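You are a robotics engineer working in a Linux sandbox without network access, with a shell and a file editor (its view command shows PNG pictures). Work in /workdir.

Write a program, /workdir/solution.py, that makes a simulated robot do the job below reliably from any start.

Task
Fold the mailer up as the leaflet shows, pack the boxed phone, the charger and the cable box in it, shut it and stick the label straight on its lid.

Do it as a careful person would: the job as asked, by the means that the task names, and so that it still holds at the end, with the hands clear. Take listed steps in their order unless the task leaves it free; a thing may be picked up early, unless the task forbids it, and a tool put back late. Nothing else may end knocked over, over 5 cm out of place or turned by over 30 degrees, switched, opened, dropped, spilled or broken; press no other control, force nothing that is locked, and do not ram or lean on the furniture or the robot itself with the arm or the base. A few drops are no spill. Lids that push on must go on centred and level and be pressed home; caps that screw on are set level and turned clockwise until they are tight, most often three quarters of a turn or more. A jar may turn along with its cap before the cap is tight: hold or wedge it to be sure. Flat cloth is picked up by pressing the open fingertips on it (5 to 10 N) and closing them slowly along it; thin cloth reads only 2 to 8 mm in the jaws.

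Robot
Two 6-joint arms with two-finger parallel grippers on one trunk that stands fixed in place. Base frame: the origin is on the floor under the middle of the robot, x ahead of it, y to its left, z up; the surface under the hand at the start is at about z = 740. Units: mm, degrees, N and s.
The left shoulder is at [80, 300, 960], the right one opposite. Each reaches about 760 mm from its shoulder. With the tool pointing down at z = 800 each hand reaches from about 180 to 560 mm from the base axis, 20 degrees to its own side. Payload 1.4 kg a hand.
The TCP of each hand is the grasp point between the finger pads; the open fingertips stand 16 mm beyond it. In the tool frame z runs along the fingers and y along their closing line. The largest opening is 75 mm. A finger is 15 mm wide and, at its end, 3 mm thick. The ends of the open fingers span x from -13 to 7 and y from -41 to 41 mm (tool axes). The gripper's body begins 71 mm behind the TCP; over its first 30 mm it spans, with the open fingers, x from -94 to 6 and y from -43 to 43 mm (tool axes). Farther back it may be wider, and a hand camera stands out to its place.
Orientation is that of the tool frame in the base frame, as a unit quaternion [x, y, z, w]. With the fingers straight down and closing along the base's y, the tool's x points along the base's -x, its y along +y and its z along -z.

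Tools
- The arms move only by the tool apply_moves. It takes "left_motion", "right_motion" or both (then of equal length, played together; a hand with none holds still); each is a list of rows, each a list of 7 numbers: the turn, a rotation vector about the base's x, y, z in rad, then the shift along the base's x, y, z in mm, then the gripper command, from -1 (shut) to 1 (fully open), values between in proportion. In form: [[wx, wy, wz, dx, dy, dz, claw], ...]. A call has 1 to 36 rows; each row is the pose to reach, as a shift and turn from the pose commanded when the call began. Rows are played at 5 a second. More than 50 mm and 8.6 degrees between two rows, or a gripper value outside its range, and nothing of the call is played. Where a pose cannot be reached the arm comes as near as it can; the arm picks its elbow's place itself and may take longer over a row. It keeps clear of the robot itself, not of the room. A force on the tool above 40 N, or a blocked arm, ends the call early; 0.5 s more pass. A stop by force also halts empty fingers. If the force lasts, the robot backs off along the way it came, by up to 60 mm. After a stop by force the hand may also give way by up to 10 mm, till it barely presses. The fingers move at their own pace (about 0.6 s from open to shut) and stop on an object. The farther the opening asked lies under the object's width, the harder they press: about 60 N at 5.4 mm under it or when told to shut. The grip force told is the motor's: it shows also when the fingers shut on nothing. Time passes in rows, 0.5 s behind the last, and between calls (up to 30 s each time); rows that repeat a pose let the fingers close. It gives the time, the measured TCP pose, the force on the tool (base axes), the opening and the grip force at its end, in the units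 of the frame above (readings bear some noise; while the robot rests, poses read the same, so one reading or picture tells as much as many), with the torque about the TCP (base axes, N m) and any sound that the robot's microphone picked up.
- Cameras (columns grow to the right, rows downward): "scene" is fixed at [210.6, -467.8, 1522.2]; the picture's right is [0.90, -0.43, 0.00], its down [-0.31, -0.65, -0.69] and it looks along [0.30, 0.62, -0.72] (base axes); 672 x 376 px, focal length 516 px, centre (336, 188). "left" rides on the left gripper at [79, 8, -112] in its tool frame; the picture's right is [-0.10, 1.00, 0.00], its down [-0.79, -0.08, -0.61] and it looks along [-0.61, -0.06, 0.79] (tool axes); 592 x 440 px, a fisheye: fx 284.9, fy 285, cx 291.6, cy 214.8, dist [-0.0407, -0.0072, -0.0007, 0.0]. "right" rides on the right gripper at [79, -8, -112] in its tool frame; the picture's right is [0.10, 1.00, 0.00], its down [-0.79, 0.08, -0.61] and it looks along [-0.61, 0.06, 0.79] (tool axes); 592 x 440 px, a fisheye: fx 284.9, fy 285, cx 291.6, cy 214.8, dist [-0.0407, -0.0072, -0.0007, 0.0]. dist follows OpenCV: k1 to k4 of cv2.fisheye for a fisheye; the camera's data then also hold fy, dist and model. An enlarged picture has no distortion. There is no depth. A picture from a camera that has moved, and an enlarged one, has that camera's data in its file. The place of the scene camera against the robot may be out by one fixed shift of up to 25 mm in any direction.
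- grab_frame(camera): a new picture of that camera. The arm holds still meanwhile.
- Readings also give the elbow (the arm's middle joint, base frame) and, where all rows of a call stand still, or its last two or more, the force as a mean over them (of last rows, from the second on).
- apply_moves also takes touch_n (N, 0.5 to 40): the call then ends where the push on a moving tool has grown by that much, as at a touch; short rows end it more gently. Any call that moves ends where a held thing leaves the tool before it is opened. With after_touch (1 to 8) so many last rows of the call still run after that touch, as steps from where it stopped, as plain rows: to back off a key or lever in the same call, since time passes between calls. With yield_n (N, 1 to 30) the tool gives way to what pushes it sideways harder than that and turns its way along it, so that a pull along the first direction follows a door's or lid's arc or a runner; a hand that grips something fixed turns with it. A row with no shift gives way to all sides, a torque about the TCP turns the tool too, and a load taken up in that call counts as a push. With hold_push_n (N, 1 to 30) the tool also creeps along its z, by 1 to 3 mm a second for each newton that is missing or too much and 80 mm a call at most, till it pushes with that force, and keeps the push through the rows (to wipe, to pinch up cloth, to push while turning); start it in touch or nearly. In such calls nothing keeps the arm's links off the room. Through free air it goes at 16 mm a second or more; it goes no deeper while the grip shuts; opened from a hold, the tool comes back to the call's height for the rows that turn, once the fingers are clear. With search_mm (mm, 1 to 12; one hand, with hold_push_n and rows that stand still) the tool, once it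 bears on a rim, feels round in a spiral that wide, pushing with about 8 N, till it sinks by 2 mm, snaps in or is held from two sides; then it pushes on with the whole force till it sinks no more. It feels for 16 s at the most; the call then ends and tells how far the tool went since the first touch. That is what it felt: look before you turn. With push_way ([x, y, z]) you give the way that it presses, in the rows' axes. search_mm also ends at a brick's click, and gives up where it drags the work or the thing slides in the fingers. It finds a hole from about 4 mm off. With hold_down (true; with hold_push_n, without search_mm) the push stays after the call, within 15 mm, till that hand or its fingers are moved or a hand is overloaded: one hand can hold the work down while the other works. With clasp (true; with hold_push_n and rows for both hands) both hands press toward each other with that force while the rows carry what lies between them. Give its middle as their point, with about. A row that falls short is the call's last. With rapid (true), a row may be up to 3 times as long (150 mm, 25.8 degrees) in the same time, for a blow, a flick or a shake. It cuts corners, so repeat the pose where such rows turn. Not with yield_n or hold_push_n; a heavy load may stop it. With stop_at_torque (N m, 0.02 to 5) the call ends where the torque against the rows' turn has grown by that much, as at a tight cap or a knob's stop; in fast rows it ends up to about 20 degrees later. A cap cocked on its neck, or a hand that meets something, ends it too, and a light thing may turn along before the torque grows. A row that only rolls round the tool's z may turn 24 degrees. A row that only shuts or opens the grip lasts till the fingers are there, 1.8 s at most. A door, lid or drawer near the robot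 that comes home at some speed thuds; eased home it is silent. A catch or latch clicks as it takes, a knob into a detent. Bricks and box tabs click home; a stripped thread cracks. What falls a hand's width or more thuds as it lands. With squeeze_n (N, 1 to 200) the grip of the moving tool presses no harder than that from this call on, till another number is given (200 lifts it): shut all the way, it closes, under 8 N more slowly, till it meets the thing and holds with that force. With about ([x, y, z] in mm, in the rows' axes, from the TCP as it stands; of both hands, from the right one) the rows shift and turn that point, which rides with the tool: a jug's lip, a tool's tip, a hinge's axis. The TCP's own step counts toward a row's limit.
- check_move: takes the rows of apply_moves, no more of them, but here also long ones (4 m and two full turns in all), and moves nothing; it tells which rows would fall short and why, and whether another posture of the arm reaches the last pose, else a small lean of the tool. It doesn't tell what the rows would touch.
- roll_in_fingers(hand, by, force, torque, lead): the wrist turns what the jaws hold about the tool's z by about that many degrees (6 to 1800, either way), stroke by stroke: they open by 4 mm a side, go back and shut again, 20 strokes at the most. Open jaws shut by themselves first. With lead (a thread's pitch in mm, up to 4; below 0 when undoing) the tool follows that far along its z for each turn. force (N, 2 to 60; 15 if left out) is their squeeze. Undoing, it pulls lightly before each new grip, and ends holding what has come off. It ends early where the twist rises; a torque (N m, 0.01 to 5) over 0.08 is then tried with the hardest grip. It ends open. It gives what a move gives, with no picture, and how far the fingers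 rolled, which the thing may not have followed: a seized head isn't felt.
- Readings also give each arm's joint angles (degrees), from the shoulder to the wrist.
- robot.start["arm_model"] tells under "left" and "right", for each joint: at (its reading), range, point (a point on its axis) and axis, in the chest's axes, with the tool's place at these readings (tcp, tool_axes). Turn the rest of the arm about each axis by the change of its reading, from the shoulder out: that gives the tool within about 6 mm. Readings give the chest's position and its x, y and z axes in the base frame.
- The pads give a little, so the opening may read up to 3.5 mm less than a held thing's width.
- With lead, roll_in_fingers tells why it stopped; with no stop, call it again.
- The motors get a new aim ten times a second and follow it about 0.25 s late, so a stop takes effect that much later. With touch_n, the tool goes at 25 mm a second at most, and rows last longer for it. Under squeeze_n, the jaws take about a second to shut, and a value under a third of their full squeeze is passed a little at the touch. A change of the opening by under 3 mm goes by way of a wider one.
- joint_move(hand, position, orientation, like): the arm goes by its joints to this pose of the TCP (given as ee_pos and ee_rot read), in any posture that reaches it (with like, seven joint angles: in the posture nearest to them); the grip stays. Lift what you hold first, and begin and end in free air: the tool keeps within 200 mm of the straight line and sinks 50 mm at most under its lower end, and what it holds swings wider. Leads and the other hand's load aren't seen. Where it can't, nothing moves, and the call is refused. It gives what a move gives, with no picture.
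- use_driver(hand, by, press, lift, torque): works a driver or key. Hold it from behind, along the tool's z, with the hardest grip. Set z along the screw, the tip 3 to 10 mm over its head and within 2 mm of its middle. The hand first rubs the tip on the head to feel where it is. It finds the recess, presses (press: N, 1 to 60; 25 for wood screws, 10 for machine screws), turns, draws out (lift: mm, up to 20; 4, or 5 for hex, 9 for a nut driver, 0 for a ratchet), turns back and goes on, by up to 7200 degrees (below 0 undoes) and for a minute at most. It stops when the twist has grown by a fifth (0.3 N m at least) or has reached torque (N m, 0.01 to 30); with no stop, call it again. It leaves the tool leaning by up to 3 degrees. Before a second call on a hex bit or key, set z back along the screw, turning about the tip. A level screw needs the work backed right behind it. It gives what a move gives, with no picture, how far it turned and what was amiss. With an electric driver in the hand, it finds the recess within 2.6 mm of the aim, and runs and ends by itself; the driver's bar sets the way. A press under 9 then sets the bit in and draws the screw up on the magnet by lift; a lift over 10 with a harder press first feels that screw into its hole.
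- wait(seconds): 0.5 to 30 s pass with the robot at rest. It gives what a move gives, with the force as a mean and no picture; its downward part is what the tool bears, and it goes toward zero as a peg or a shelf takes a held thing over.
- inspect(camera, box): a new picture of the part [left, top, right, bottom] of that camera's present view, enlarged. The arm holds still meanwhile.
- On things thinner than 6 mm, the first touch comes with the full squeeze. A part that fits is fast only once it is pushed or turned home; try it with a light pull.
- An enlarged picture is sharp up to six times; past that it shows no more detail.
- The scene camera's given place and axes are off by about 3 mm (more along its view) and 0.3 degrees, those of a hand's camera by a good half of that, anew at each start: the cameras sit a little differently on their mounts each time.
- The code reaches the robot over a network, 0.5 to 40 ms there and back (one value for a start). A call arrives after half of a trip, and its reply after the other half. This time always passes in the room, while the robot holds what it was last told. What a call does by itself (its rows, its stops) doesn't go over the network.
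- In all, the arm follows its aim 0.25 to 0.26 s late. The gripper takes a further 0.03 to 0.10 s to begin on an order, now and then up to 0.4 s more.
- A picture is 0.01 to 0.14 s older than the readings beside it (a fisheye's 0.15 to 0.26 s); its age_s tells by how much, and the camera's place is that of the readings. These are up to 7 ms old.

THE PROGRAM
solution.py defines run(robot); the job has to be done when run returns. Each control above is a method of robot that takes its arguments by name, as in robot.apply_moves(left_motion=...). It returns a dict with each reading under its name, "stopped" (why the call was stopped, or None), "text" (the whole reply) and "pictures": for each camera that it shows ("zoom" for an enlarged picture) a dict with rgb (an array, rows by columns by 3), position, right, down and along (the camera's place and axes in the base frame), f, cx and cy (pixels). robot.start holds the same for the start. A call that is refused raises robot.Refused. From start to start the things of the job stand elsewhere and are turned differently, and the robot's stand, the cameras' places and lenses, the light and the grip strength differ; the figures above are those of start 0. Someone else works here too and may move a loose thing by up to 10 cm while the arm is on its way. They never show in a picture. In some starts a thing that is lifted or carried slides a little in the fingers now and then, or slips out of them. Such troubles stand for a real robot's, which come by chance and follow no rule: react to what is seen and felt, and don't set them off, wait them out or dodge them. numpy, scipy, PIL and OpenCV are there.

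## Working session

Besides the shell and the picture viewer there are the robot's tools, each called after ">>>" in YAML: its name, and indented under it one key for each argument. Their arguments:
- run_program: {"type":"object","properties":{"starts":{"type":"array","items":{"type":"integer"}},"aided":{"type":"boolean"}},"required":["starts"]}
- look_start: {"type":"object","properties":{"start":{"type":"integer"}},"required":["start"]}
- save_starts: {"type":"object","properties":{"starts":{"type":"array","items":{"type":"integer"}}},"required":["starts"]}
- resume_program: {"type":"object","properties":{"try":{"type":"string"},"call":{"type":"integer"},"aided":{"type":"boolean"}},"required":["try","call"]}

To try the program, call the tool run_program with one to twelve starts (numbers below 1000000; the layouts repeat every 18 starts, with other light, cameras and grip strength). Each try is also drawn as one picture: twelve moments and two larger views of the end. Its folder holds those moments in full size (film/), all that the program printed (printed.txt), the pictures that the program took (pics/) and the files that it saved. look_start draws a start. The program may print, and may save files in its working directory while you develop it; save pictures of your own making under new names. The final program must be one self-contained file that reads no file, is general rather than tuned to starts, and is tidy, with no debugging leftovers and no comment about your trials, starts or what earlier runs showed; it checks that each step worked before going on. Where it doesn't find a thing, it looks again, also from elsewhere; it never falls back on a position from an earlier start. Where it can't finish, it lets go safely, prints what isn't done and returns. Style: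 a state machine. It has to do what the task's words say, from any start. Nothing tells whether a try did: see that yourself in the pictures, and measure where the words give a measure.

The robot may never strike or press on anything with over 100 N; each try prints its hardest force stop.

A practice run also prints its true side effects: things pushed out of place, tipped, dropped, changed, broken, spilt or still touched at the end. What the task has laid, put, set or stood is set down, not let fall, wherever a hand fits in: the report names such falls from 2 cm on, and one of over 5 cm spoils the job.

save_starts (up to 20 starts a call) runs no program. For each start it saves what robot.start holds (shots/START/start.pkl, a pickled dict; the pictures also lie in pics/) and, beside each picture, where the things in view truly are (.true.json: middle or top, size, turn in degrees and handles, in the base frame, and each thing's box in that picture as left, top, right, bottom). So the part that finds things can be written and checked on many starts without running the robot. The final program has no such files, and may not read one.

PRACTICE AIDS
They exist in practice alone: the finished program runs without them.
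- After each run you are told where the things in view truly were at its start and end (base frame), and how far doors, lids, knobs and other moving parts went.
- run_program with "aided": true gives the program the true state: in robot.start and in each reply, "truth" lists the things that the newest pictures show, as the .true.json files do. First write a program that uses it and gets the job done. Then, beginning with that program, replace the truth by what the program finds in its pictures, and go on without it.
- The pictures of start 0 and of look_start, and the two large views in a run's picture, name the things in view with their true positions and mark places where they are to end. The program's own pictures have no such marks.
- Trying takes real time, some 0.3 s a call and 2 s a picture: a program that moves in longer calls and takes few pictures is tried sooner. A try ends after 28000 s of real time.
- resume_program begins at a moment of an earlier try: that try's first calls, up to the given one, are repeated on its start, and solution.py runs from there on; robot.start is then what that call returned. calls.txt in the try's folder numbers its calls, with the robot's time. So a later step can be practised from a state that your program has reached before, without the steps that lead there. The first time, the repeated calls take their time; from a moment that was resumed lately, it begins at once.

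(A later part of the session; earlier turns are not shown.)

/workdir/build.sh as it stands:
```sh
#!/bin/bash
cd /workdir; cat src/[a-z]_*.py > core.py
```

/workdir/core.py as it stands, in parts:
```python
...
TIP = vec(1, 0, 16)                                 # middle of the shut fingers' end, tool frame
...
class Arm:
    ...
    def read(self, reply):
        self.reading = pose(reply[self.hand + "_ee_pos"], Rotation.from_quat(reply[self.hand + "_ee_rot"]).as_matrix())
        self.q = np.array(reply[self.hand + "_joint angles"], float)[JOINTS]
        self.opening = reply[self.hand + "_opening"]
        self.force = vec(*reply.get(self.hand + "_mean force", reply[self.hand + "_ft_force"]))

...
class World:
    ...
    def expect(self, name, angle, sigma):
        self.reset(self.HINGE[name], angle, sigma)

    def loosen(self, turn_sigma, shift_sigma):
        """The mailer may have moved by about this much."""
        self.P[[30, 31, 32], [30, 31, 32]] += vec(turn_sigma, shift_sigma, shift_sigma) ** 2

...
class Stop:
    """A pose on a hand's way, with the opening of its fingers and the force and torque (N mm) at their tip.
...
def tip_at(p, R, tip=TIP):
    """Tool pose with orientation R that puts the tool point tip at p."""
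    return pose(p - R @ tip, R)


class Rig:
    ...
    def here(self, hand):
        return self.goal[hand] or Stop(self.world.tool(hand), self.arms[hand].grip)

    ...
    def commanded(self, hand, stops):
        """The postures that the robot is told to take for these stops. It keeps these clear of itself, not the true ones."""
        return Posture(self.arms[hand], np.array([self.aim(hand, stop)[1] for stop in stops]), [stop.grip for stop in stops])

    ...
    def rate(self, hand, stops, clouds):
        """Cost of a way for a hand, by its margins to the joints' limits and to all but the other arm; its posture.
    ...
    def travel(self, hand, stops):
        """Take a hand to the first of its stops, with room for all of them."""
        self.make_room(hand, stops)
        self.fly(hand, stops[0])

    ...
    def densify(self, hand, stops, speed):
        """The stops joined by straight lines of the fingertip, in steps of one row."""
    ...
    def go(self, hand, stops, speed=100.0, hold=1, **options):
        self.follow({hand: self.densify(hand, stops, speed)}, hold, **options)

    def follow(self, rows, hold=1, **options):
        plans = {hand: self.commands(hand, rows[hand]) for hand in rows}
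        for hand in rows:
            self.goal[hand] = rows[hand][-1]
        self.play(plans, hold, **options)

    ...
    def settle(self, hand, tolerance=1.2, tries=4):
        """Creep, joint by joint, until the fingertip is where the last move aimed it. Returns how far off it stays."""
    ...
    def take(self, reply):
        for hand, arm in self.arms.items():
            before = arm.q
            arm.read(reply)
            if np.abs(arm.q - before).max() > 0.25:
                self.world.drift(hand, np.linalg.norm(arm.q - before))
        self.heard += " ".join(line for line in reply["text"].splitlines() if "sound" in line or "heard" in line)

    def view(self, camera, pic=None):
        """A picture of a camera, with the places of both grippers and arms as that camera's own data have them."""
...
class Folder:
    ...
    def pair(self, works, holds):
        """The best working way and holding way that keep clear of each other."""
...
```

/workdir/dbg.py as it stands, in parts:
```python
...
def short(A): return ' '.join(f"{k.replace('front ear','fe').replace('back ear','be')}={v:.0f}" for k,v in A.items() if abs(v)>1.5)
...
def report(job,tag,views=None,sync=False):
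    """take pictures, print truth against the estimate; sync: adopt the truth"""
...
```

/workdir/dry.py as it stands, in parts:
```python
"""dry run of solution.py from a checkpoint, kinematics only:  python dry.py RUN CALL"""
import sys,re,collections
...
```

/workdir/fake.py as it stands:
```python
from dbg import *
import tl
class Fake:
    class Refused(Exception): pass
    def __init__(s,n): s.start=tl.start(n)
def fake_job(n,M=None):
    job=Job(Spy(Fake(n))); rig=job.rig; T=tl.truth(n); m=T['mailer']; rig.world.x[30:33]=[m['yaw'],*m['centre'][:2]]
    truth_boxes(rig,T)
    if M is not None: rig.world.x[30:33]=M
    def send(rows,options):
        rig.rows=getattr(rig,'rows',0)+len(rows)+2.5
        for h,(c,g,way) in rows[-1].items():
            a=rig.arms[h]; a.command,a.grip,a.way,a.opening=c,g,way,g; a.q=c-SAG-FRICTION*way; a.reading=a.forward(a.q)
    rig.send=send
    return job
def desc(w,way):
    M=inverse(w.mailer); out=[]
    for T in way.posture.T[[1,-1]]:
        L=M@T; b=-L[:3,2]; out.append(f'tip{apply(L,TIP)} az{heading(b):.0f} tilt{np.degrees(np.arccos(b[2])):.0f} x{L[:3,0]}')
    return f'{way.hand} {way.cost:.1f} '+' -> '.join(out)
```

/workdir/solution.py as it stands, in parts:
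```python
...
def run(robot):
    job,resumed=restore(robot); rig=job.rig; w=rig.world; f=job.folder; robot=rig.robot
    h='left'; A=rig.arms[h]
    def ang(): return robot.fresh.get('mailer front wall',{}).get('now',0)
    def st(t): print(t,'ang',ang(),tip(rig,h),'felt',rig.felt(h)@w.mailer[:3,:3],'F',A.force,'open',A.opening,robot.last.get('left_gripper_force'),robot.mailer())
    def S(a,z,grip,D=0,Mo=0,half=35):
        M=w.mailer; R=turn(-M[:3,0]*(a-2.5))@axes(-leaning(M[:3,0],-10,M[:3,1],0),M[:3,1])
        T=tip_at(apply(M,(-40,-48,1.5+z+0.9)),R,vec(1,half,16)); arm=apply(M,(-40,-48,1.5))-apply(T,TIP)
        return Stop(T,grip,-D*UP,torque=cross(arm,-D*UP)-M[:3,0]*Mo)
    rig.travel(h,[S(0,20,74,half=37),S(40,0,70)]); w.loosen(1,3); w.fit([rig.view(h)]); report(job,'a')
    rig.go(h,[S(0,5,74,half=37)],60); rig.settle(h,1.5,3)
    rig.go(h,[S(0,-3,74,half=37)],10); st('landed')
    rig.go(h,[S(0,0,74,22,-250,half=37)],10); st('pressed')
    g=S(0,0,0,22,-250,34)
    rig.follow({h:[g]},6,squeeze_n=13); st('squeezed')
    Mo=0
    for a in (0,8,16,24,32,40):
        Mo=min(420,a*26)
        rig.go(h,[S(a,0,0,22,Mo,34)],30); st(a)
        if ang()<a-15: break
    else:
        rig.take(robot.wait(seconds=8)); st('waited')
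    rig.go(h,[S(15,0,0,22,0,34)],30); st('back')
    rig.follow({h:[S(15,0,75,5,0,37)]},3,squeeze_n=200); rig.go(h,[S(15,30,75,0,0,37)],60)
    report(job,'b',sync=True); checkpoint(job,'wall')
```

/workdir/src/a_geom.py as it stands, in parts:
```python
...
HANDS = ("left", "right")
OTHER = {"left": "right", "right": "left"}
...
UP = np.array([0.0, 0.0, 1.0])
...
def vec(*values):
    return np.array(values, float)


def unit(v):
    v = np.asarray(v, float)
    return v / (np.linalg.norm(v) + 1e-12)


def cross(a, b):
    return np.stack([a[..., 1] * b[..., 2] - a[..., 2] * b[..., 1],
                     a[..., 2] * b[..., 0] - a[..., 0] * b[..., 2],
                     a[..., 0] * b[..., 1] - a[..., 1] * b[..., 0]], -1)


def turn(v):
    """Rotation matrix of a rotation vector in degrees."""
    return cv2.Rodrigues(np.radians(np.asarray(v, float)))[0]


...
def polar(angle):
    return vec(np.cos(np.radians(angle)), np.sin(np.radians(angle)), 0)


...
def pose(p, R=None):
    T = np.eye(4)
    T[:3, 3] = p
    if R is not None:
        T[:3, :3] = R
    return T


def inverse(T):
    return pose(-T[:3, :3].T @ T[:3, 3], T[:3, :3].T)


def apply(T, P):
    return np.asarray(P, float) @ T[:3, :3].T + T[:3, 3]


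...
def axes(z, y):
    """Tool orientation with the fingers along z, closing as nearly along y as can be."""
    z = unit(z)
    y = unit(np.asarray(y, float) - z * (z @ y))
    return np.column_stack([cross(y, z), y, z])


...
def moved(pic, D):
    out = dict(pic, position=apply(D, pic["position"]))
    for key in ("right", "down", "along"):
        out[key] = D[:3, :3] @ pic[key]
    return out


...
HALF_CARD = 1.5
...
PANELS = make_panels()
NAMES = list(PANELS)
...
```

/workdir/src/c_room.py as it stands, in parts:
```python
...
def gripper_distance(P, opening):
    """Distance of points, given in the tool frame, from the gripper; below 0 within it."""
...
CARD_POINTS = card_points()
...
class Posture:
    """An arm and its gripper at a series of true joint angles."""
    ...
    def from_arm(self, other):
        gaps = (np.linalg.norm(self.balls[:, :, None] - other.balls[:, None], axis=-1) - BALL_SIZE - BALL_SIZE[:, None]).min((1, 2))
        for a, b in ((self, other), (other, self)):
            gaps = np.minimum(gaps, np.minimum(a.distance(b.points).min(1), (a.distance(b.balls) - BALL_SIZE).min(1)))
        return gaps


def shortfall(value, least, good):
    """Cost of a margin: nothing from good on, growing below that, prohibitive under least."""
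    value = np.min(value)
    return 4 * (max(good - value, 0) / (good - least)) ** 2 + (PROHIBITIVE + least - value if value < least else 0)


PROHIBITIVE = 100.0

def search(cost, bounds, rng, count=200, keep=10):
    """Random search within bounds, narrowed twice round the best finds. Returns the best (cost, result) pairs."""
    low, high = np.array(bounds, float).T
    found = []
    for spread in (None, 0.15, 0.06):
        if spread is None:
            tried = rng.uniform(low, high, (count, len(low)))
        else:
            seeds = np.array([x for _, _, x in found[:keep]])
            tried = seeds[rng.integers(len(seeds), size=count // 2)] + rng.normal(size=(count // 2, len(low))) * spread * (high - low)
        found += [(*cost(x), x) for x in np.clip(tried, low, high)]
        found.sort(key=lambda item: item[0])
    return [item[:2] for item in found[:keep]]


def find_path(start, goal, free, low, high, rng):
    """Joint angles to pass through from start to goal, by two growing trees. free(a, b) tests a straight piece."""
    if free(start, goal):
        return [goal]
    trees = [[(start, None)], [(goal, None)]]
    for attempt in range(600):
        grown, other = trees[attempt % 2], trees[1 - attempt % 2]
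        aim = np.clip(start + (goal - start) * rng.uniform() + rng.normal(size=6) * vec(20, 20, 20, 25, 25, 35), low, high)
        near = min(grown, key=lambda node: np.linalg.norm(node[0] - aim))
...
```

>>> resume_program:
  try: "025_start10"
  call: 10
  aided: true

```text
start 10: the program ran to its end; ended at 32 s after 17 calls; force stops 0; side effects: none; picture: runs/041_start10/film.png
truly, at the start (base frame, mm): mailer middle [359.0, -2.0, 741.0], turned -91.0 degrees; boxed phone middle [293.0, 288.0, 750.0], turned -84.0 degrees; mailer inside top [363.0, -2.0, 743.0], turned -91.0 degrees; charger middle [450.0, 286.0, 753.0], turned 91.0 degrees; cable box middle [505.0, 185.0, 749.0], turned 11.0 degrees; label middle [465.0, -295.0, 815.0], turned -103.0 degrees; mailer right outer wall middle [357.0, -128.0, 741.0], turned to -0.0 degrees (shut 90.0, open 0.0); mailer left inner wall middle [363.0, 190.0, 741.0], turned to 0.0 degrees (shut 90.0, open 0.0); mailer right front ear middle [272.0, -118.0, 741.0], turned to -0.0 degrees (shut 90.0, open 0.0); mailer right wall top middle [357.0, -160.0, 741.0], turned to 0.0 degrees (shut 90.0, open 0.0); mailer left wall top middle [362.0, 157.0, 741.0], turned to 0.0 degrees (shut 90.0, open 0.0); mailer front wall middle [273.0, 0.0, 741.0], turned to 0.0 degrees (shut 90.0, open 0.0); mailer right inner wall middle [356.0, -193.0, 741.0], turned to 0.0 degrees (shut 90.0, open 0.0); mailer left outer wall middle [362.0, 124.0, 741.0], turned to -0.0 degrees (shut 90.0, open 0.0); mailer left front ear middle [276.0, 118.0, 741.0], turned to -0.0 degrees (shut 90.0, open 0.0); mailer right back ear middle [443.0, -121.0, 741.0], turned to 0.0 degrees (shut 90.0, open 0.0)
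truly, at the end (base frame, mm): mailer middle [354.0, -1.0, 741.0], turned -91.0 degrees; boxed phone middle [293.0, 288.0, 750.0], turned -84.0 degrees; mailer inside top [358.0, -1.0, 743.0], turned -91.0 degrees; charger middle [450.0, 286.0, 753.0], turned 91.0 degrees; cable box middle [505.0, 185.0, 749.0], turned 11.0 degrees; label middle [465.0, -295.0, 815.0], turned -103.0 degrees; mailer front wall middle [268.0, 0.0, 744.0], turned to 4.5 degrees (shut 90.0, open 0.0); mailer left front ear middle [270.0, 118.0, 744.0], turned to 0.0 degrees (shut 90.0, open 0.0); mailer left outer wall middle [356.0, 125.0, 742.0], turned to 0.1 degrees (shut 90.0, open 0.0); mailer left wall top middle [356.0, 158.0, 742.0], turned to -0.0 degrees (shut 90.0, open 0.0); mailer right front ear middle [267.0, -119.0, 744.0], turned to 0.0 degrees (shut 90.0, open 0.0); mailer back wall middle [442.0, -2.0, 742.0], turned to 0.0 degrees (shut 90.0, open 0.0); mailer left inner wall middle [357.0, 190.0, 742.0], turned to -0.0 degrees (shut 90.0, open 0.0); mailer left back ear middle [442.0, 116.0, 742.0], turned to 0.0 degrees (shut 90.0, open 0.0); mailer right outer wall middle [353.0, -127.0, 742.0], turned to 0.0 degrees (shut 90.0, open 0.0); mailer right inner wall middle [352.0, -192.0, 742.0], turned to -0.0 degrees (shut 90.0, open 0.0)
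truly, parts that move: mailer right outer wall turns from 90 (shut) to 0 (open) degrees: -0 at the start, -0 to 0.1 on the way, 0 at the end; mailer left inner wall turns from 90 (shut) to 0 (open) degrees: 0 at the start, 0 to 0 on the way, -0 at the end; mailer right front ear turns from 90 (shut) to 0 (open) degrees: -0 at the start, -0 to -0 on the way, 0 at the end; mailer right wall top turns from 90 (shut) to 0 (open) degrees: 0 at the start, 0 to 0 on the way, -0 at the end; mailer left wall top turns from 90 (shut) to 0 (open) degrees: 0 at the start, 0 to 0 on the way, -0 at the end; mailer front wall turns from 90 (shut) to 0 (open) degrees: 0 at the start, 0 to 18.1 on the way, 4.5 at the end; mailer right inner wall turns from 90 (shut) to 0 (open) degrees: 0 at the start, 0 to 0 on the way, -0 at the end; mailer left outer wall turns from 90 (shut) to 0 (open) degrees: -0 at the start, -0 to 0.1 on the way, 0.1 at the end
a #14 true:  [359, -2, 741, -91, 0] L[-39.4 -86.7  18.6] R[286.9 -26.  174.9]
landed ang 0.0 [-40.3 -85.5   2.3] felt [ 0.4  0.5 -3.6] F [-0.1  1.4  9. ] open 74.0 0.0 [359, -2, 741, -91, 0]
pressed ang 0.0 [-43.9 -88.8  -0.7] felt [ -0.4  -2.7 -20.9] F [ 5.2 -2.8 16.2] open 73.6 0.1 [359, -1, 741, -91, 0]
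squeezed ang 0.5 [-41.8 -86.    0.6] felt [ -0.   -1.8 -22.8] F [-2.8  1.9 22.7] open 68.2 13.9 [358, -1, 741, -91, 0]
0 ang 0.5 [-42.2 -86.6   0.5] felt [  0.1  -2.8 -23.3] F [-0.9  0.7 22.9] open 68.2 13.3 [358, -1, 741, -91, 0]
8 ang 8.8 [-42.2 -85.2   5.1] felt [  0.4  -4.2 -21.8] F [-4.   0.1 21.6] open 68.0 11.8 [358, -1, 741, -91, 0]
16 ang 18.1 [-41.5 -83.7  10. ] felt [  0.6  -4.7 -20. ] F [-3.6  0.5 22.9] open 67.6 8.1 [358, -1, 741, -91, 0]
24 ang 4.5 [-40.  -74.9  10.4] felt [  0.5  -4.5 -18.7] F [-1.6  1.6 19.6] open 42.8 0.0 [356, -1, 741, -91, 0]
back ang 4.5 [-41.1 -72.1   4.9] felt [  0.   -4.  -18.1] F [ 6.9  0.3 13.9] open 24.4 0.1 [354, -1, 741, -91, 0]
b #26 true: front=4 [354, -1, 741, -91, 0] L[-38.  -85.   41.3] R[287.3 -24.4 176.4]
== CK wall call 27 t=32 cpu=1
```

```bash
cd /workdir; python - <<'E'
s=open('solution.py').read()
s=s.replace("-48","-51").replace("S(0,0,0,22,-250,34)","S(0,0,0,25,-250,32.5)").replace("S(a,0,0,22,Mo,34)],30)","S(a,0,0,25,Mo,32.5)],30,squeeze_n=min(16+a*0.4,23))").replace("squeeze_n=13","squeeze_n=15").replace("S(15,0,0,22,0,34)","S(15,0,0,22,0,32.5)").replace("74,22,-250","74,25,-250").replace("(0,8,16,24,32,40)","(8,16,24,32,40)").replace("S(0,20,74,half=37)","S(0,20,72,half=36)").replace(",74,",",72,").replace("half=37","half=36")
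open('solution.py','w').write(s)
E
python dry.py 025_start10 10 2>&1 | tail -1
```

```text
dry ok 0.964915407
```

>>> resume_program:
  try: "025_start10"
  call: 10
  aided: true

```text
start 10: the program ran to its end; ended at 32 s after 16 calls; force stops 0; side effects: none; picture: runs/042_start10/film.png
truly, at the start (base frame, mm): mailer middle [359.0, -2.0, 741.0], turned -91.0 degrees; boxed phone middle [293.0, 288.0, 750.0], turned -84.0 degrees; mailer inside top [363.0, -2.0, 743.0], turned -91.0 degrees; charger middle [450.0, 286.0, 753.0], turned 91.0 degrees; cable box middle [505.0, 185.0, 749.0], turned 11.0 degrees; label middle [465.0, -295.0, 815.0], turned -103.0 degrees; mailer right outer wall middle [357.0, -128.0, 741.0], turned to -0.0 degrees (shut 90.0, open 0.0); mailer left inner wall middle [363.0, 190.0, 741.0], turned to 0.0 degrees (shut 90.0, open 0.0); mailer right front ear middle [272.0, -118.0, 741.0], turned to -0.0 degrees (shut 90.0, open 0.0); mailer right wall top middle [357.0, -160.0, 741.0], turned to 0.0 degrees (shut 90.0, open 0.0); mailer left wall top middle [362.0, 157.0, 741.0], turned to 0.0 degrees (shut 90.0, open 0.0); mailer front wall middle [273.0, 0.0, 741.0], turned to 0.0 degrees (shut 90.0, open 0.0); mailer right inner wall middle [356.0, -193.0, 741.0], turned to 0.0 degrees (shut 90.0, open 0.0); mailer left outer wall middle [362.0, 124.0, 741.0], turned to -0.0 degrees (shut 90.0, open 0.0); mailer left front ear middle [276.0, 118.0, 741.0], turned to -0.0 degrees (shut 90.0, open 0.0); mailer right back ear middle [443.0, -121.0, 741.0], turned to 0.0 degrees (shut 90.0, open 0.0)
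truly, at the end (base frame, mm): mailer middle [352.0, -1.0, 742.0], turned -90.0 degrees; boxed phone middle [293.0, 288.0, 750.0], turned -84.0 degrees; mailer inside top [356.0, -1.0, 743.0], turned -90.0 degrees; charger middle [450.0, 286.0, 753.0], turned 91.0 degrees; cable box middle [505.0, 185.0, 749.0], turned 11.0 degrees; label middle [465.0, -295.0, 815.0], turned -103.0 degrees; mailer front wall middle [265.0, 0.0, 744.0], turned to 4.2 degrees (shut 90.0, open 0.0); mailer left front ear middle [267.0, 118.0, 744.0], turned to 0.0 degrees (shut 90.0, open 0.0); mailer left outer wall middle [353.0, 125.0, 742.0], turned to 0.0 degrees (shut 90.0, open 0.0); mailer left wall top middle [353.0, 158.0, 742.0], turned to -0.0 degrees (shut 90.0, open 0.0); mailer right front ear middle [265.0, -118.0, 744.0], turned to -0.0 degrees (shut 90.0, open 0.0); mailer back wall middle [439.0, -1.0, 742.0], turned to -0.1 degrees (shut 90.0, open 0.0); mailer left inner wall middle [353.0, 191.0, 742.0], turned to -0.0 degrees (shut 90.0, open 0.0); mailer right outer wall middle [350.0, -127.0, 742.0], turned to 0.1 degrees (shut 90.0, open 0.0); mailer left back ear middle [438.0, 117.0, 742.0], turned to 0.0 degrees (shut 90.0, open 0.0); mailer right inner wall middle [350.0, -192.0, 742.0], turned to -0.0 degrees (shut 90.0, open 0.0)
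truly, parts that move: mailer right outer wall turns from 90 (shut) to 0 (open) degrees: -0 at the start, -0 to 0.1 on the way, 0.1 at the end; mailer left inner wall turns from 90 (shut) to 0 (open) degrees: 0 at the start, 0 to 0 on the way, -0 at the end; mailer right front ear turns from 90 (shut) to 0 (open) degrees: -0 at the start, -0 to -0 on the way, -0 at the end; mailer right wall top turns from 90 (shut) to 0 (open) degrees: 0 at the start, 0 to 0 on the way, -0 at the end; mailer left wall top turns from 90 (shut) to 0 (open) degrees: 0 at the start, 0 to 0 on the way, -0 at the end; mailer front wall turns from 90 (shut) to 0 (open) degrees: 0 at the start, 0 to 18.1 on the way, 4.2 at the end; mailer right inner wall turns from 90 (shut) to 0 (open) degrees: 0 at the start, 0 to 0 on the way, -0 at the end; mailer left outer wall turns from 90 (shut) to 0 (open) degrees: -0 at the start, -0 to 0.1 on the way, 0 at the end
a #14 true:  [359, -2, 741, -91, 0] L[-39.2 -88.3  19. ] R[286.9 -25.5 174.9]
landed ang 0.0 [-38.  -85.3   2.6] felt [ 0.2  0.5 -3.7] F [ 1.7 -1.7  9.1] open 72.0 0.0 [359, -2, 741, -91, 0]
pressed ang 0.0 [-41.9 -89.7  -0.8] felt [ -0.6  -3.  -23.7] F [ 6.4 -3.3 18. ] open 71.6 0.1 [359, -2, 741, -91, 0]
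squeezed ang 0.6 [-41.4 -88.8  -0.1] felt [ -0.3  -1.8 -25.6] F [-2.8  0.7 25.1] open 67.4 16.2 [358, -1, 741, -91, 0]
8 ang 8.9 [-41.6 -86.4   4.9] felt [  0.4  -4.4 -24.9] F [-2.7  0.5 24.6] open 67.0 16.2 [358, -1, 741, -91, 0]
16 ang 18.1 [-40.7 -85.9   9.9] felt [  0.5  -4.8 -23.3] F [-1.8 -1.1 25. ] open 64.2 12.5 [358, -1, 741, -91, 0]
24 ang 2.7 [-39.7 -85.   11.5] felt [ -0.1  -4.  -21.6] F [-0.9  0.8 22.7] open 44.8 0.1 [357, -1, 742, -91, 0]
back ang 3.1 [-40.2 -82.8   4.8] felt [ -0.4  -2.9 -18.2] F [ 4.9 -0.3 16.9] open 19.0 0.0 [351, -1, 742, -91, 0]
b #25 true: front=4 [352, -1, 742, -90, 0] L[-35.9 -89.8  41.2] R[287.3 -24.  176.3]
  mailer moved [-92.5 358.5  -5.3]
== CK wall call 26 t=32 cpu=1
```

```bash
cd /workdir; python - <<'E'
s=open('solution.py').read()
s=s.replace("-51","-48").replace("min(16+a*0.4,23)","14").replace("squeeze_n=15","squeeze_n=14").replace("32.5","34").replace(",72,",",74,").replace("half=36","half=37").replace("S(0,20,72","S(0,20,74")
s=s.replace("    rig.travel(h,[S(0,20,74,half=37),S(40,0,70)]); w.loosen(1,3); w.fit([rig.view(h)]); report(job,'a')","    w.loosen(2,8); w.fit([rig.view(h)]); print(w.x[30:34]); rig.travel(h,[S(0,20,74,half=37),S(40,0,70)]); w.loosen(1,3); w.fit([rig.view(h)]); print(w.x[30:34],short(w.angles))")
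s=s.replace("(8,16,24,32,40)","(8,16,24,32,38)")
open('solution.py','w').write(s)
E
python dry.py 042_start10 26 2>&1 | tail -1
```

```text
dry ok 1.068064719
```

>>> resume_program:
  try: "042_start10"
  call: 26
  aided: true

```text
start 10: the program ran to its end; ended at 63 s after 20 calls; force stops 0; side effects: none; picture: runs/043_start10/film.png
truly, at the start (base frame, mm): mailer middle [359.0, -2.0, 741.0], turned -91.0 degrees; boxed phone middle [293.0, 288.0, 750.0], turned -84.0 degrees; mailer inside top [363.0, -2.0, 743.0], turned -91.0 degrees; charger middle [450.0, 286.0, 753.0], turned 91.0 degrees; cable box middle [505.0, 185.0, 749.0], turned 11.0 degrees; label middle [465.0, -295.0, 815.0], turned -103.0 degrees; mailer right outer wall middle [357.0, -128.0, 741.0], turned to -0.0 degrees (shut 90.0, open 0.0); mailer left inner wall middle [363.0, 190.0, 741.0], turned to 0.0 degrees (shut 90.0, open 0.0); mailer right front ear middle [272.0, -118.0, 741.0], turned to -0.0 degrees (shut 90.0, open 0.0); mailer right wall top middle [357.0, -160.0, 741.0], turned to 0.0 degrees (shut 90.0, open 0.0); mailer left wall top middle [362.0, 157.0, 741.0], turned to 0.0 degrees (shut 90.0, open 0.0); mailer front wall middle [273.0, 0.0, 741.0], turned to 0.0 degrees (shut 90.0, open 0.0); mailer right inner wall middle [356.0, -193.0, 741.0], turned to 0.0 degrees (shut 90.0, open 0.0); mailer left outer wall middle [362.0, 124.0, 741.0], turned to -0.0 degrees (shut 90.0, open 0.0); mailer left front ear middle [276.0, 118.0, 741.0], turned to -0.0 degrees (shut 90.0, open 0.0); mailer right back ear middle [443.0, -121.0, 741.0], turned to 0.0 degrees (shut 90.0, open 0.0)
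truly, at the end (base frame, mm): mailer middle [354.0, 0.0, 742.0], turned -91.0 degrees; boxed phone middle [293.0, 288.0, 750.0], turned -84.0 degrees; mailer inside top [358.0, 0.0, 743.0], turned -91.0 degrees; charger middle [450.0, 286.0, 753.0], turned 91.0 degrees; cable box middle [505.0, 185.0, 749.0], turned 11.0 degrees; label middle [465.0, -295.0, 815.0], turned -103.0 degrees; mailer front wall middle [269.0, 1.0, 750.0], turned to 17.8 degrees (shut 90.0, open 0.0); mailer left front ear middle [271.0, 119.0, 750.0], turned to 0.0 degrees (shut 90.0, open 0.0); mailer left outer wall middle [355.0, 126.0, 742.0], turned to 0.2 degrees (shut 90.0, open 0.0); mailer left wall top middle [356.0, 159.0, 742.0], turned to -0.0 degrees (shut 90.0, open 0.0); mailer right front ear middle [268.0, -118.0, 750.0], turned to -0.0 degrees (shut 90.0, open 0.0); mailer left inner wall middle [356.0, 191.0, 742.0], turned to -0.0 degrees (shut 90.0, open 0.0); mailer back wall middle [441.0, -1.0, 742.0], turned to -0.1 degrees (shut 90.0, open 0.0); mailer right outer wall middle [353.0, -126.0, 742.0], turned to 0.1 degrees (shut 90.0, open 0.0); mailer left back ear middle [441.0, 117.0, 742.0], turned to 0.0 degrees (shut 90.0, open 0.0); mailer right inner wall middle [352.0, -191.0, 742.0], turned to -0.0 degrees (shut 90.0, open 0.0)
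truly, parts that move: mailer right outer wall turns from 90 (shut) to 0 (open) degrees: -0 at the start, -0 to 0.1 on the way, 0.1 at the end; mailer left inner wall turns from 90 (shut) to 0 (open) degrees: 0 at the start, 0 to 0 on the way, -0 at the end; mailer right front ear turns from 90 (shut) to 0 (open) degrees: -0 at the start, -0 to -0 on the way, -0 at the end; mailer right wall top turns from 90 (shut) to 0 (open) degrees: 0 at the start, 0 to 0 on the way, -0 at the end; mailer left wall top turns from 90 (shut) to 0 (open) degrees: 0 at the start, 0 to 0 on the way, -0 at the end; mailer front wall turns from 90 (shut) to 0 (open) degrees: 0 at the start, 0 to 42.8 on the way, 17.8 at the end; mailer right inner wall turns from 90 (shut) to 0 (open) degrees: 0 at the start, 0 to 0 on the way, -0 at the end; mailer left outer wall turns from 90 (shut) to 0 (open) degrees: -0 at the start, -0 to 0.2 on the way, 0.2 at the end
[-91.3 351.9  -2.2 739. ]
[-90.9 352.1  -2.1 739. ] front=4
landed ang 4.4 [-38.3 -84.7   2. ] felt [ 0.1  0.6 -3.1] F [1.7 0.4 7. ] open 74.8 0.1 [352, -1, 742, -90, 0]
pressed ang 4.4 [-40.4 -90.   -1.6] felt [ -0.7  -2.5 -23. ] F [ 3.8 -2.7 18.9] open 74.4 0.1 [352, -1, 742, -90, 0]
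squeezed ang 4.5 [-38.8 -88.2  -0.9] felt [ -0.2  -1.6 -24.7] F [-3.3  1.4 24.9] open 70.8 9.2 [351, -1, 741, -90, 0]
8 ang 13.1 [-39.4 -86.5   4.1] felt [  0.3  -4.1 -23.6] F [-2.7 -1.3 25.2] open 70.2 15.3 [351, -1, 741, -90, 0]
16 ang 22.6 [-37.4 -83.8   9.7] felt [  0.4  -4.5 -22.1] F [-3.3 -0.1 24.8] open 69.6 11.2 [351, -1, 741, -90, 0]
24 ang 32.3 [-36.6 -81.2  14.9] felt [  0.3  -3.9 -21.6] F [-2.9 -0.4 25. ] open 67.6 10.4 [351, -1, 741, -90, 0]
32 ang 38.7 [-36.2 -82.2  18.3] felt [ -0.1  -2.7 -21.1] F [ 0.5 -1.1 22.3] open 58.2 5.9 [352, -1, 741, -90, 0]
38 ang 42.6 [-35.7 -81.   19.9] felt [ -0.3  -1.8 -20.2] F [-3.9  0.7 23.8] open 55.6 13.8 [353, -1, 741, -90, 0]
waited ang 42.8 [-35.7 -81.   20.1] felt [ -0.3  -2.  -20.5] F [-4.7  0.5 23.6] open 55.2 13.1 [353, -1, 741, -90, 0]
back ang 19.6 [-37.  -90.2   9.7] felt [ -0.9  -2.1 -19.9] F [ 2.7 -1.9 19.8] open 55.0 11.1 [353, -1, 742, -90, 0]
b #45 true: front=18 [354, 0, 742, -91, 0] L[-37.6 -85.2  40.9] R[290.1 -23.9 178.5]
== CK wall call 46 t=63 cpu=1
```

```bash
cd /workdir
mkdir -p old; cp src/g_fold.py src/h_swing.py old/; rm src/h_swing.py
cat > src/g_fold.py <<'E'

# ---------------------------------------------------------------- handgrips

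def leaning(first, a, second, b):
    """Direction from fingertips to wrist, a and b degrees off the upright toward two level directions."""
    return unit(UP + first * np.tan(np.radians(a)) + second * np.tan(np.radians(b)))


def on_toe(p, R, y=0.0):
    """Tool pose that puts the lower corner of a finger's end at p; y is that finger's place on the closing line."""
    return tip_at(p + UP * 1.7 * abs(R[2, 1]) * (y == 0), R, vec(1 - 5.5 * np.clip(R[2, 0] / 0.15, -1, 1), y, 16))


def shifted(stop, by, grip=None):
    """The stop without its press, moved by a vector, or by so many millimetres back along the fingers."""
    shift = by if np.ndim(by) else -by * stop.T[:3, 2]
    return Stop(pose(stop.T[:3, 3] + shift, stop.T[:3, :3]), stop.grip if grip is None else grip, shape=stop.shape, touch=stop.touch)


def crease_rest(fold):
    """The angle that a crease springs back to once it has been held at a fold for some seconds."""
    return max(0.66 * (fold - 11), 0)


def crease_fold(rest):
    return rest / 0.66 + 11


def crease_moment(name, rest, angle):
    """What it takes, in N mm, to bend a crease from its rest: it is soft up to its former fold, and yields from there."""
    poly, panel = PANELS[name]["poly"], PANELS[name]
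    at_crease = poly[np.abs((poly - panel["hinge"][:2]) @ panel["out"][:2]) < 0.5]
    return 1.9 * np.ptp(at_crease @ panel["axis"][:2]) * np.clip((angle - rest) / max(crease_fold(rest) - rest, 17), 0, 1)


def hinge_line(frames, name):
    """A point on a crease, and the direction about which it folds."""
    return apply(frames[name], PANELS[name]["hinge"]), frames[name][:3, :3] @ PANELS[name]["axis"]


class Way:
    """A rated way for one hand. build() gives its stops for the mailer's newest known place."""

    def __init__(self, hand, build, stops, posture, cost):
        self.hand, self.build, self.stops, self.posture, self.cost = hand, build, stops, posture, cost
        self.told = None


class Hands:
    """Plans ways for the hands, and lets one of them hold the mailer down while the other works."""

    HOLD_FORCE = 18.0

    def __init__(self, rig):
        self.rig, self.world = rig, rig.world
        self.holding = None

    def best_way(self, build, bounds, hands=HANDS, beside=None, count=60):
        """The best way, of either hand and either roll, that build(flip, *x) -> (cost, stops) gives within bounds."""
        found, clouds = [], {}
        for hand, flip in itertools.product(hands, (1, -1)):
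            def cost(x, hand=hand, flip=flip):
                own, stops = build(flip, *x)
                rated, posture = self.rig.rate(hand, stops, clouds)
                way = Way(hand, lambda: build(flip, *x)[1], stops, posture, own + rated)
                return way.cost + (self.crowding(way, beside) if beside else 0), way
            found.append(search(cost, bounds, self.rig.rng, count, min([cost for cost, _ in found], default=np.inf)))
        return min(found, key=lambda item: item[0])[1]

    def crowding(self, one, other):
        """Cost of two ways taken together, of which one holds the mailer down."""
        if max(one.cost, other.cost) >= PROHIBITIVE:
            return 2 * PROHIBITIVE
        work, hold = sorted((one, other), key=lambda way: way.stops[-1].touch == ("base",))
        for way, stops in ((work, work.stops), (hold, hold.stops[-1:])):
            way.told = way.told or self.rig.commanded(way.hand, stops)
        held = Posture(self.rig.arms[hold.hand], hold.posture.q[-1], 0)
        cost = shortfall(work.posture.from_arm(held), 4, 20) + shortfall(work.told.from_arm(hold.told), 12, 35)
        M = inverse(self.world.mailer)
        at, force = apply(M, [apply(stop.T, TIP) for stop in work.stops]), np.array([M[:3, :3] @ stop.press for stop in work.stops])
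        foot, down = apply(M, apply(hold.stops[-1].T, TIP)), self.HOLD_FORCE - force[:, 2]
        moment = cross(at - foot, force)
        pressure = foot[:2] + moment[:, [1, 0]] * (1, -1) / down[:, None]
        return cost + shortfall((96, 57) - np.abs(pressure), -8, 15) + shortfall(32 - np.abs(moment[:, 2]) / down, -8, 20)

    def hold_way(self, work):
        """The best way to press shut fingers on the base while the other hand takes a way of work."""
        shapes = list({tuple(stop.shape.items()): stop.shape for stop in work.stops}.values())

        def build(flip, u, v, a, b, roll):
            M = self.world.mailer
            T = on_toe(apply(M, (u, v, HALF_CARD)), axes(-leaning(M[:3, 0], a, M[:3, 1], b), flip * polar(roll)))
            down = [Stop(T, press=-self.HOLD_FORCE * UP, shape=shape, touch=("base",)) for shape in shapes]
            return (a * a + b * b) / 2500, [shifted(down[0], 16 * UP)] + down
        return self.best_way(build, [(-80, 80), (-45, 45), (-48, 48), (-40, 40), (-90, 90)], [OTHER[work.hand]], work, 120)

    def two_handed(self, build, bounds):
        """The best pair of a way of work and a way to hold the mailer down meanwhile."""
        pairs = []
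        for work in sorted((self.best_way(build, bounds, [hand]) for hand in HANDS), key=lambda way: way.cost):
            for _ in range(3):
                if work.cost >= min([PROHIBITIVE] + [pair[0] - 2 for pair in pairs]):
                    break
                hold = self.hold_way(work)
                pairs.append((work.cost + hold.cost + self.crowding(work, hold), work, hold))
                work = self.best_way(build, bounds, [work.hand], hold)
                pairs.append((work.cost + hold.cost + self.crowding(work, hold), work, hold))
                if min(pair[0] for pair in pairs) < 6:
                    break
        return min(pairs, key=lambda pair: pair[0], default=(PROHIBITIVE, None, None))

    def land(self, hand, stop, settle=False):
        """Set the fingertips down gently at a stop, then take up its press."""
        self.rig.go(hand, [shifted(stop, 5.5 * UP)], 50)
        if settle:
            self.rig.settle(hand, 1.2, 3)
        self.rig.follow({hand: self.rig.densify(hand, [shifted(stop, -3 * UP)], 10)}, 0)
        self.rig.go(hand, [stop], 10)

    def hold(self, way):
        above, down = way.build()[:2]
        self.release()
        self.rig.travel(way.hand, [above, down])
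        self.land(way.hand, down)
        self.holding = way.hand
        self.rig.busy.add(way.hand)

    def release(self):
        if self.holding:
            down = self.rig.here(self.holding)
            self.rig.go(self.holding, [shifted(down, 0), shifted(down, 16 * UP)], 60)
        self.rig.busy.discard(self.holding)
        self.holding = None

    def braced(self, hand, stops, speed):
        """Take the working hand through its stops; the holding hand pushes back against its sideways press."""
        rows = {hand: self.rig.densify(hand, stops, speed)}
        if self.holding:
            down = self.rig.here(self.holding)
            rows[self.holding] = [Stop(down.T, 0, (*(-0.75 * row.press[:2]), -self.HOLD_FORCE)) for row in rows[hand]]
        self.rig.follow(rows)

    def pause(self, seconds):
        self.rig.take(self.rig.robot.wait(seconds=seconds))


class Folder(Hands):
    """The handgrips that fold the mailer's panels."""

    def prise_way(self, name, places, length, slack, tilt):
        """A way to raise a panel that lies on the table with one open gripper: one fingertip stands behind the crease,
        the other squeezes against a cut edge, length from it, and the hand tilts. places are ranges along the crease."""
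        world, panel = self.world, PANELS[name]

        def build(flip, side, f, lean):
            frames, rest = world.frames(), max(world.angles[name], 0)
            F, (low, high) = frames[panel["parent"]], places[min(int(side), len(places) - 1)]
            out, axis = F[:3, :3] @ panel["out"], F[:3, :3] @ panel["axis"]
            reach = length * polar(rest)[0] + HALF_CARD * polar(rest)[1]
            behind = min(9.0, 74.5 - slack - reach)
            span = behind + reach
            foot = apply(F, panel["hinge"] + np.abs(panel["axis"]) * (low + (high - low) * f) - behind * panel["out"]) + HALF_CARD * UP
            touch = tuple(NAMES[k] for k in panel["carries"]) + (panel["parent"], "base", "outerL", "outerR")

            def stop(angle, width, grip, down, moment):
                R = turn(axis * (angle - 2.5)) @ axes(-leaning(axis, lean, out, 0), flip * out)
                T = on_toe(foot, R, -flip * (width / 2 + 1))
                torque = cross(foot - apply(T, TIP), -down * UP) + axis * moment
                return Stop(T, grip, -down * UP, {name: rest + angle * span / reach}, touch, torque)
            landing = stop(0, span + slack, span + slack, 24, -250)
            tilted = [stop(a, span, span, 24, 1.2 * crease_moment(name, rest, rest + 1.15 * a)) for a in np.linspace(0, tilt, 5)]
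            return (lean / 14) ** 2, [shifted(landing, 22 * UP), landing] + tilted
        return self.best_way(build, [(0, len(places)), (0, 1), (-25, 25)], count=30)

    def prise(self, way, seconds):
        rig, hand = self.rig, way.hand
        above, landing, *tilted = way.build()
        tilted = [Stop(stop.T, 0, stop.press, torque=stop.torque) for stop in tilted]
        self.land(hand, landing, settle=True)
        rig.follow({hand: [Stop(tilted[0].T, 0, landing.press, torque=landing.torque)]}, 6, squeeze_n=14)
        rig.go(hand, tilted, 22)
        self.pause(seconds)
        rig.go(hand, tilted[-2:1:-1], 40)
        rig.follow({hand: [shifted(tilted[2], 0, landing.grip)]}, 3, squeeze_n=200)
        rig.go(hand, [shifted(tilted[2], 25, landing.grip)], 70)

    def push_plan(self, name, on, edge, last, overlap, flex=None):
        """What folds the crease name to the angle last with shut fingers, which reach behind an edge of the panel on.
        flex gives the angles by which the creases between the two give way meanwhile."""
        world = self.world

        def build(flip, f, a, b, roll):
            M, rest = world.mailer, world.angles[name]
            R = axes(-leaning(M[:3, 0], a, M[:3, 1], b), flip * polar(roll))
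            angles = np.linspace(rest, last, int((last - rest) / 20) + 2)
            moments = np.array([crease_moment(name, rest, angle) for angle in angles])
            shapes = [{name: angle, **{k: world.angles[k] + give * moment / moments[-1] for k, give in (flex or {}).items()}}
                      for angle, moment in zip(angles, moments)]
            F = np.array([world.frames(**shape)[on] for shape in shapes])
            ends = vec(*edge[0], 0), vec(*edge[1], 0)
            inward = cross(UP, unit(ends[1] - ends[0]))
            inward *= np.sign((PANELS[on]["poly"].mean(0) - edge[0]) @ inward[:2])
            at, inward, normal, z = F[:, :3, :3] @ (ends[0] + (ends[1] - ends[0]) * f) + F[:, :3, 3], F[:, :3, :3] @ inward, F[:, :3, 2], R[:, 2]
            facing, deep = normal @ z, inward @ z
            along = units(z - np.maximum(facing, 0)[:, None] * (normal - inward))
            room = (at[:, 2] - world.table - 6) / np.maximum(-along[:, 2], 0.01)
            p = at + along * np.minimum(overlap, room)[:, None]
            contact = units(normal * np.where(facing < 0, deep, 1)[:, None] - inward * np.minimum(facing, 0)[:, None])
            p, shift = self.bearing(F, on, p, R, -contact)
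            way = units(contact + normal * 0.8)
            centre, axis = hinge_line(world.frames(), name)
            force = way * (moments / np.maximum(cross(p - centre, way) @ axis, 20))[:, None]
            stops = [Stop(tip_at(tip, R), 0, press, shape, (on,)) for tip, press, shape in zip(p, force, shapes)]
            ready = shifted(stops[0], -10 * unit(contact[0] * (1, 1, 0.3)))
            cost = ((shift / 10) ** 2).mean() + shortfall((along * inward).sum(1), 0.3, 0.7) + shortfall((contact * normal).sum(1), 0.2, 0.6)
            return cost + shortfall(p[:, 2] - world.table, 2, 4), [shifted(ready, 35), ready] + stops
        return build, [(0, 1), (-55, 55), (-55, 55), (-90, 90)]

    @staticmethod
    def bearing(F, name, p, R, away):
        """Fingertip places, moved from p along away, at which the gripper just touches a panel; how far they moved."""
        P = (CARD_POINTS[name] @ F[:, :3, :3].transpose(0, 2, 1) + (F[:, :3, 3] - p)[:, None]) @ R + TIP
        step, shift = (away @ R)[:, None], np.full(len(p), 50.0)
        for _ in range(5):
            shift = np.maximum(shift - gripper_distance(P - step * shift[:, None, None], 0).min(1) + HALF_CARD, 3)
        return p + away * shift[:, None], shift

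    def push(self, way, name, seconds):
        rig, hand = self.rig, way.hand
        above, ready, *stops = way.build()
        rig.go(hand, [ready], 60)
        self.braced(hand, stops, 55)
        rig.settle(hand, 2.0, 3)
        self.pause(seconds)
        rest = crease_rest(stops[-1].shape[name])
        back = [stop for stop in stops[-2::-1] if stop.shape[name] > rest - 32]
        self.braced(hand, [shifted(stop, 0) for stop in back] + [shifted(back[-1], 45)], 90)
        self.world.expect(name, rest, 8)
E
python - <<'E'
s=open('src/a_geom.py').read()
s=s.replace('''def cross(a, b):''','''def units(V):
    return V / (np.linalg.norm(V, axis=-1, keepdims=True) + 1e-12)


def cross(a, b):''')
open('src/a_geom.py','w').write(s)
s=open('src/c_room.py').read()
a=s.index("def search("); b=s.index("def find_path")
s=s[:a]+'''def search(cost, bounds, rng, count, rival=np.inf):
    """Random search within bounds, narrowed round the best finds unless these are far worse than a rival's cost.
    cost(x) gives a cost and a result; the best such pair is returned."""
    low, high = np.array(bounds, float).T
    found = []
    for spread, keep in ((None, 0), (0.18, 6), (0.09, 4), (0.04, 2)):
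        if spread is None:
            tried = rng.uniform(low, high, (count, len(low)))
        elif found[0][0] > rival + 2 * PROHIBITIVE:
            break
        else:
            seeds = np.array([x for _, _, x in found[:keep]])
            tried = seeds[rng.integers(keep, size=count // 2)] + rng.normal(size=(count // 2, len(low))) * spread * (high - low)
        found += [(*cost(x), x) for x in np.clip(tried, low, high)]
        found.sort(key=lambda item: item[0])
    return found[0][:2]


'''+s[b:]
open('src/c_room.py','w').write(s)
s=open('src/z_job.py').read().replace('Swinger','Folder'); open('src/z_job.py','w').write(s)
E
./build.sh; cat src/z_job.py; cat > t9.py <<'E'
from fake import *
job=fake_job(10); rig=job.rig; w=rig.world; f=job.folder
def T(tag,fn):
    t=time.process_time(); r=fn(); t=time.process_time()-t
    if isinstance(r,Way): print(tag,f'{t:.1f}s',desc(w,r))
    elif r[1] is None: print(tag,f'{t:.1f}s none')
    else: print(tag,f'{t:.1f}s {r[0]:.1f}',desc(w,r[1]),'\n      hold',desc(w,r[2]).split('->')[1],r[2].cost)
    return r
for tilt in (15,40): T('front',lambda:f.prise_way('front',[(-80,-22),(22,80)],58.8,5,tilt))
for tilt in (15,45,55): T('back',lambda:f.prise_way('back',[(-104,-102),(102,104)],55.8,3,tilt))
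w.expect('front',18,1); w.expect('back',25,1)
T('fpush',lambda:f.two_handed(*f.push_plan('front','front',((-80,-116.3),(-20,-116.3)),141,14)))
for last in (105,120,135):
  for s,e in ((1,'R'),(-1,'L')): T(f'bpush{last}',lambda:f.two_handed(*f.push_plan('back','wing'+e,((134.8*s,175),(134.8*s,195)),last,22,{'lid':11,'wing'+e:11})))
E
python t9.py
```

```text
class Job:
    def __init__(self, robot):
        self.rig = Rig(robot)
        self.world = self.rig.world
        self.folder = Folder(self.rig)
front 0.5s right 0.0 tip[ 58.3 -85.9  -0.1] az-91 tilt3 x[ 1. -0.  0.] -> tip[ 58.3 -82.6   9. ] az90 tilt13 x[1. 0. 0.]
front 0.4s right 0.1 tip[ 77.7 -85.9   0. ] az-35 tilt4 x[ 1.   0.  -0.1] -> tip[ 78.2 -76.1  22.8] az84 tilt38 x[ 1.  -0.  -0.1]
back 0.6s left 0.0 tip[-102.4   83.4   -0. ] az90 tilt3 x[-1. -0. -0.] -> tip[-102.4   81.1    8.7] az-90 tilt13 x[-1.  0. -0.]
back 0.6s left 0.0 tip[-103.7   83.4   -0. ] az87 tilt3 x[-1.  0.  0.] -> tip[-103.7   73.1   24.1] az-90 tilt43 x[-1. -0.  0.]
back 0.6s right 0.0 tip[103.6  83.4  -0. ] az89 tilt3 x[ 1. -0. -0.] -> tip[103.6  68.8  28. ] az-90 tilt53 x[ 1.  0. -0.]
fpush 6.7s 5.4 left 5.0 tip[ -19.2 -127.8    5.2] az-169 tilt32 x[-0.8 -0.1 -0.5] -> tip[-20.9 -23.6  31.3] az-169 tilt32 x[-0.8 -0.1 -0.5] 
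      hold  tip[13.   7.3  2.5] az5 tilt33 x[ 0. -1.  0.] 0.4290797654045997
bpush105 3.1s 2.3 right 1.8 tip[139.2 189.7  34.2] az-25 tilt35 x[-0.2 -1.  -0.2] -> tip[121.   15.1 110.2] az-25 tilt35 x[-0.2 -1.  -0.2] 
      hold  tip[ 59.1 -18.    2.8] az-130 tilt33 x[-0.8  0.5 -0.1] 0.47761510441855926
bpush105 4.3s 0.9 left 0.5 tip[-129.2  182.2   32. ] az-178 tilt55 x[ 0.3 -0.9  0.3] -> tip[-115.2   15.1  110. ] az-178 tilt55 x[ 0.3 -0.9  0.3] 
      hold  tip[  0.9 -10.2   3.5] az-101 tilt26 x[0.9 0.3 0.3] 0.28132315761312776
bpush120 2.7s 2.1 right 1.3 tip[138.1 183.1  32.1] az-3 tilt33 x[ 0. -1. -0.] -> tip[116.6 -12.8  98. ] az-3 tilt33 x[ 0. -1. -0.] 
      hold  tip[  5.3 -19.1   3.1] az-88 tilt38 x[-1.   0.1  0.1] 0.6514235788616567
bpush120 4.1s 1.1 left 0.4 tip[-132.   189.1   35.1] az-180 tilt48 x[ 0.6 -0.4  0.7] -> tip[-114.6  -19.8  102.3] az-180 tilt48 x[ 0.6 -0.4  0.7] 
      hold  tip[-30.7 -23.    2.5] az-72 tilt36 x[ 1.   0.3 -0. ] 0.5660217834769978
bpush135 7.7s 319.3 right 1.1 tip[137.3 180.   30.7] az1 tilt35 x[ 0. -1. -0.] -> tip[114.5 -37.1  76.3] az1 tilt35 x[ 0. -1. -0.] 
      hold  tip[-78.   20.    3.2] az-145 tilt53 x[ 0.6 -0.8  0.1] 118.18890357375506
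bpush135 8.0s 318.6 left 0.4 tip[-133.2  181.2   30.6] az-178 tilt46 x[ 0.5 -0.6  0.6] -> tip[-113.8  -37.7   74.7] az-178 tilt46 x[ 0.5 -0.6  0.6] 
      hold  tip[-79.9 -10.3   4.8] az-118 tilt35 x[0.  0.8 0.5] 118.20940016808622
```

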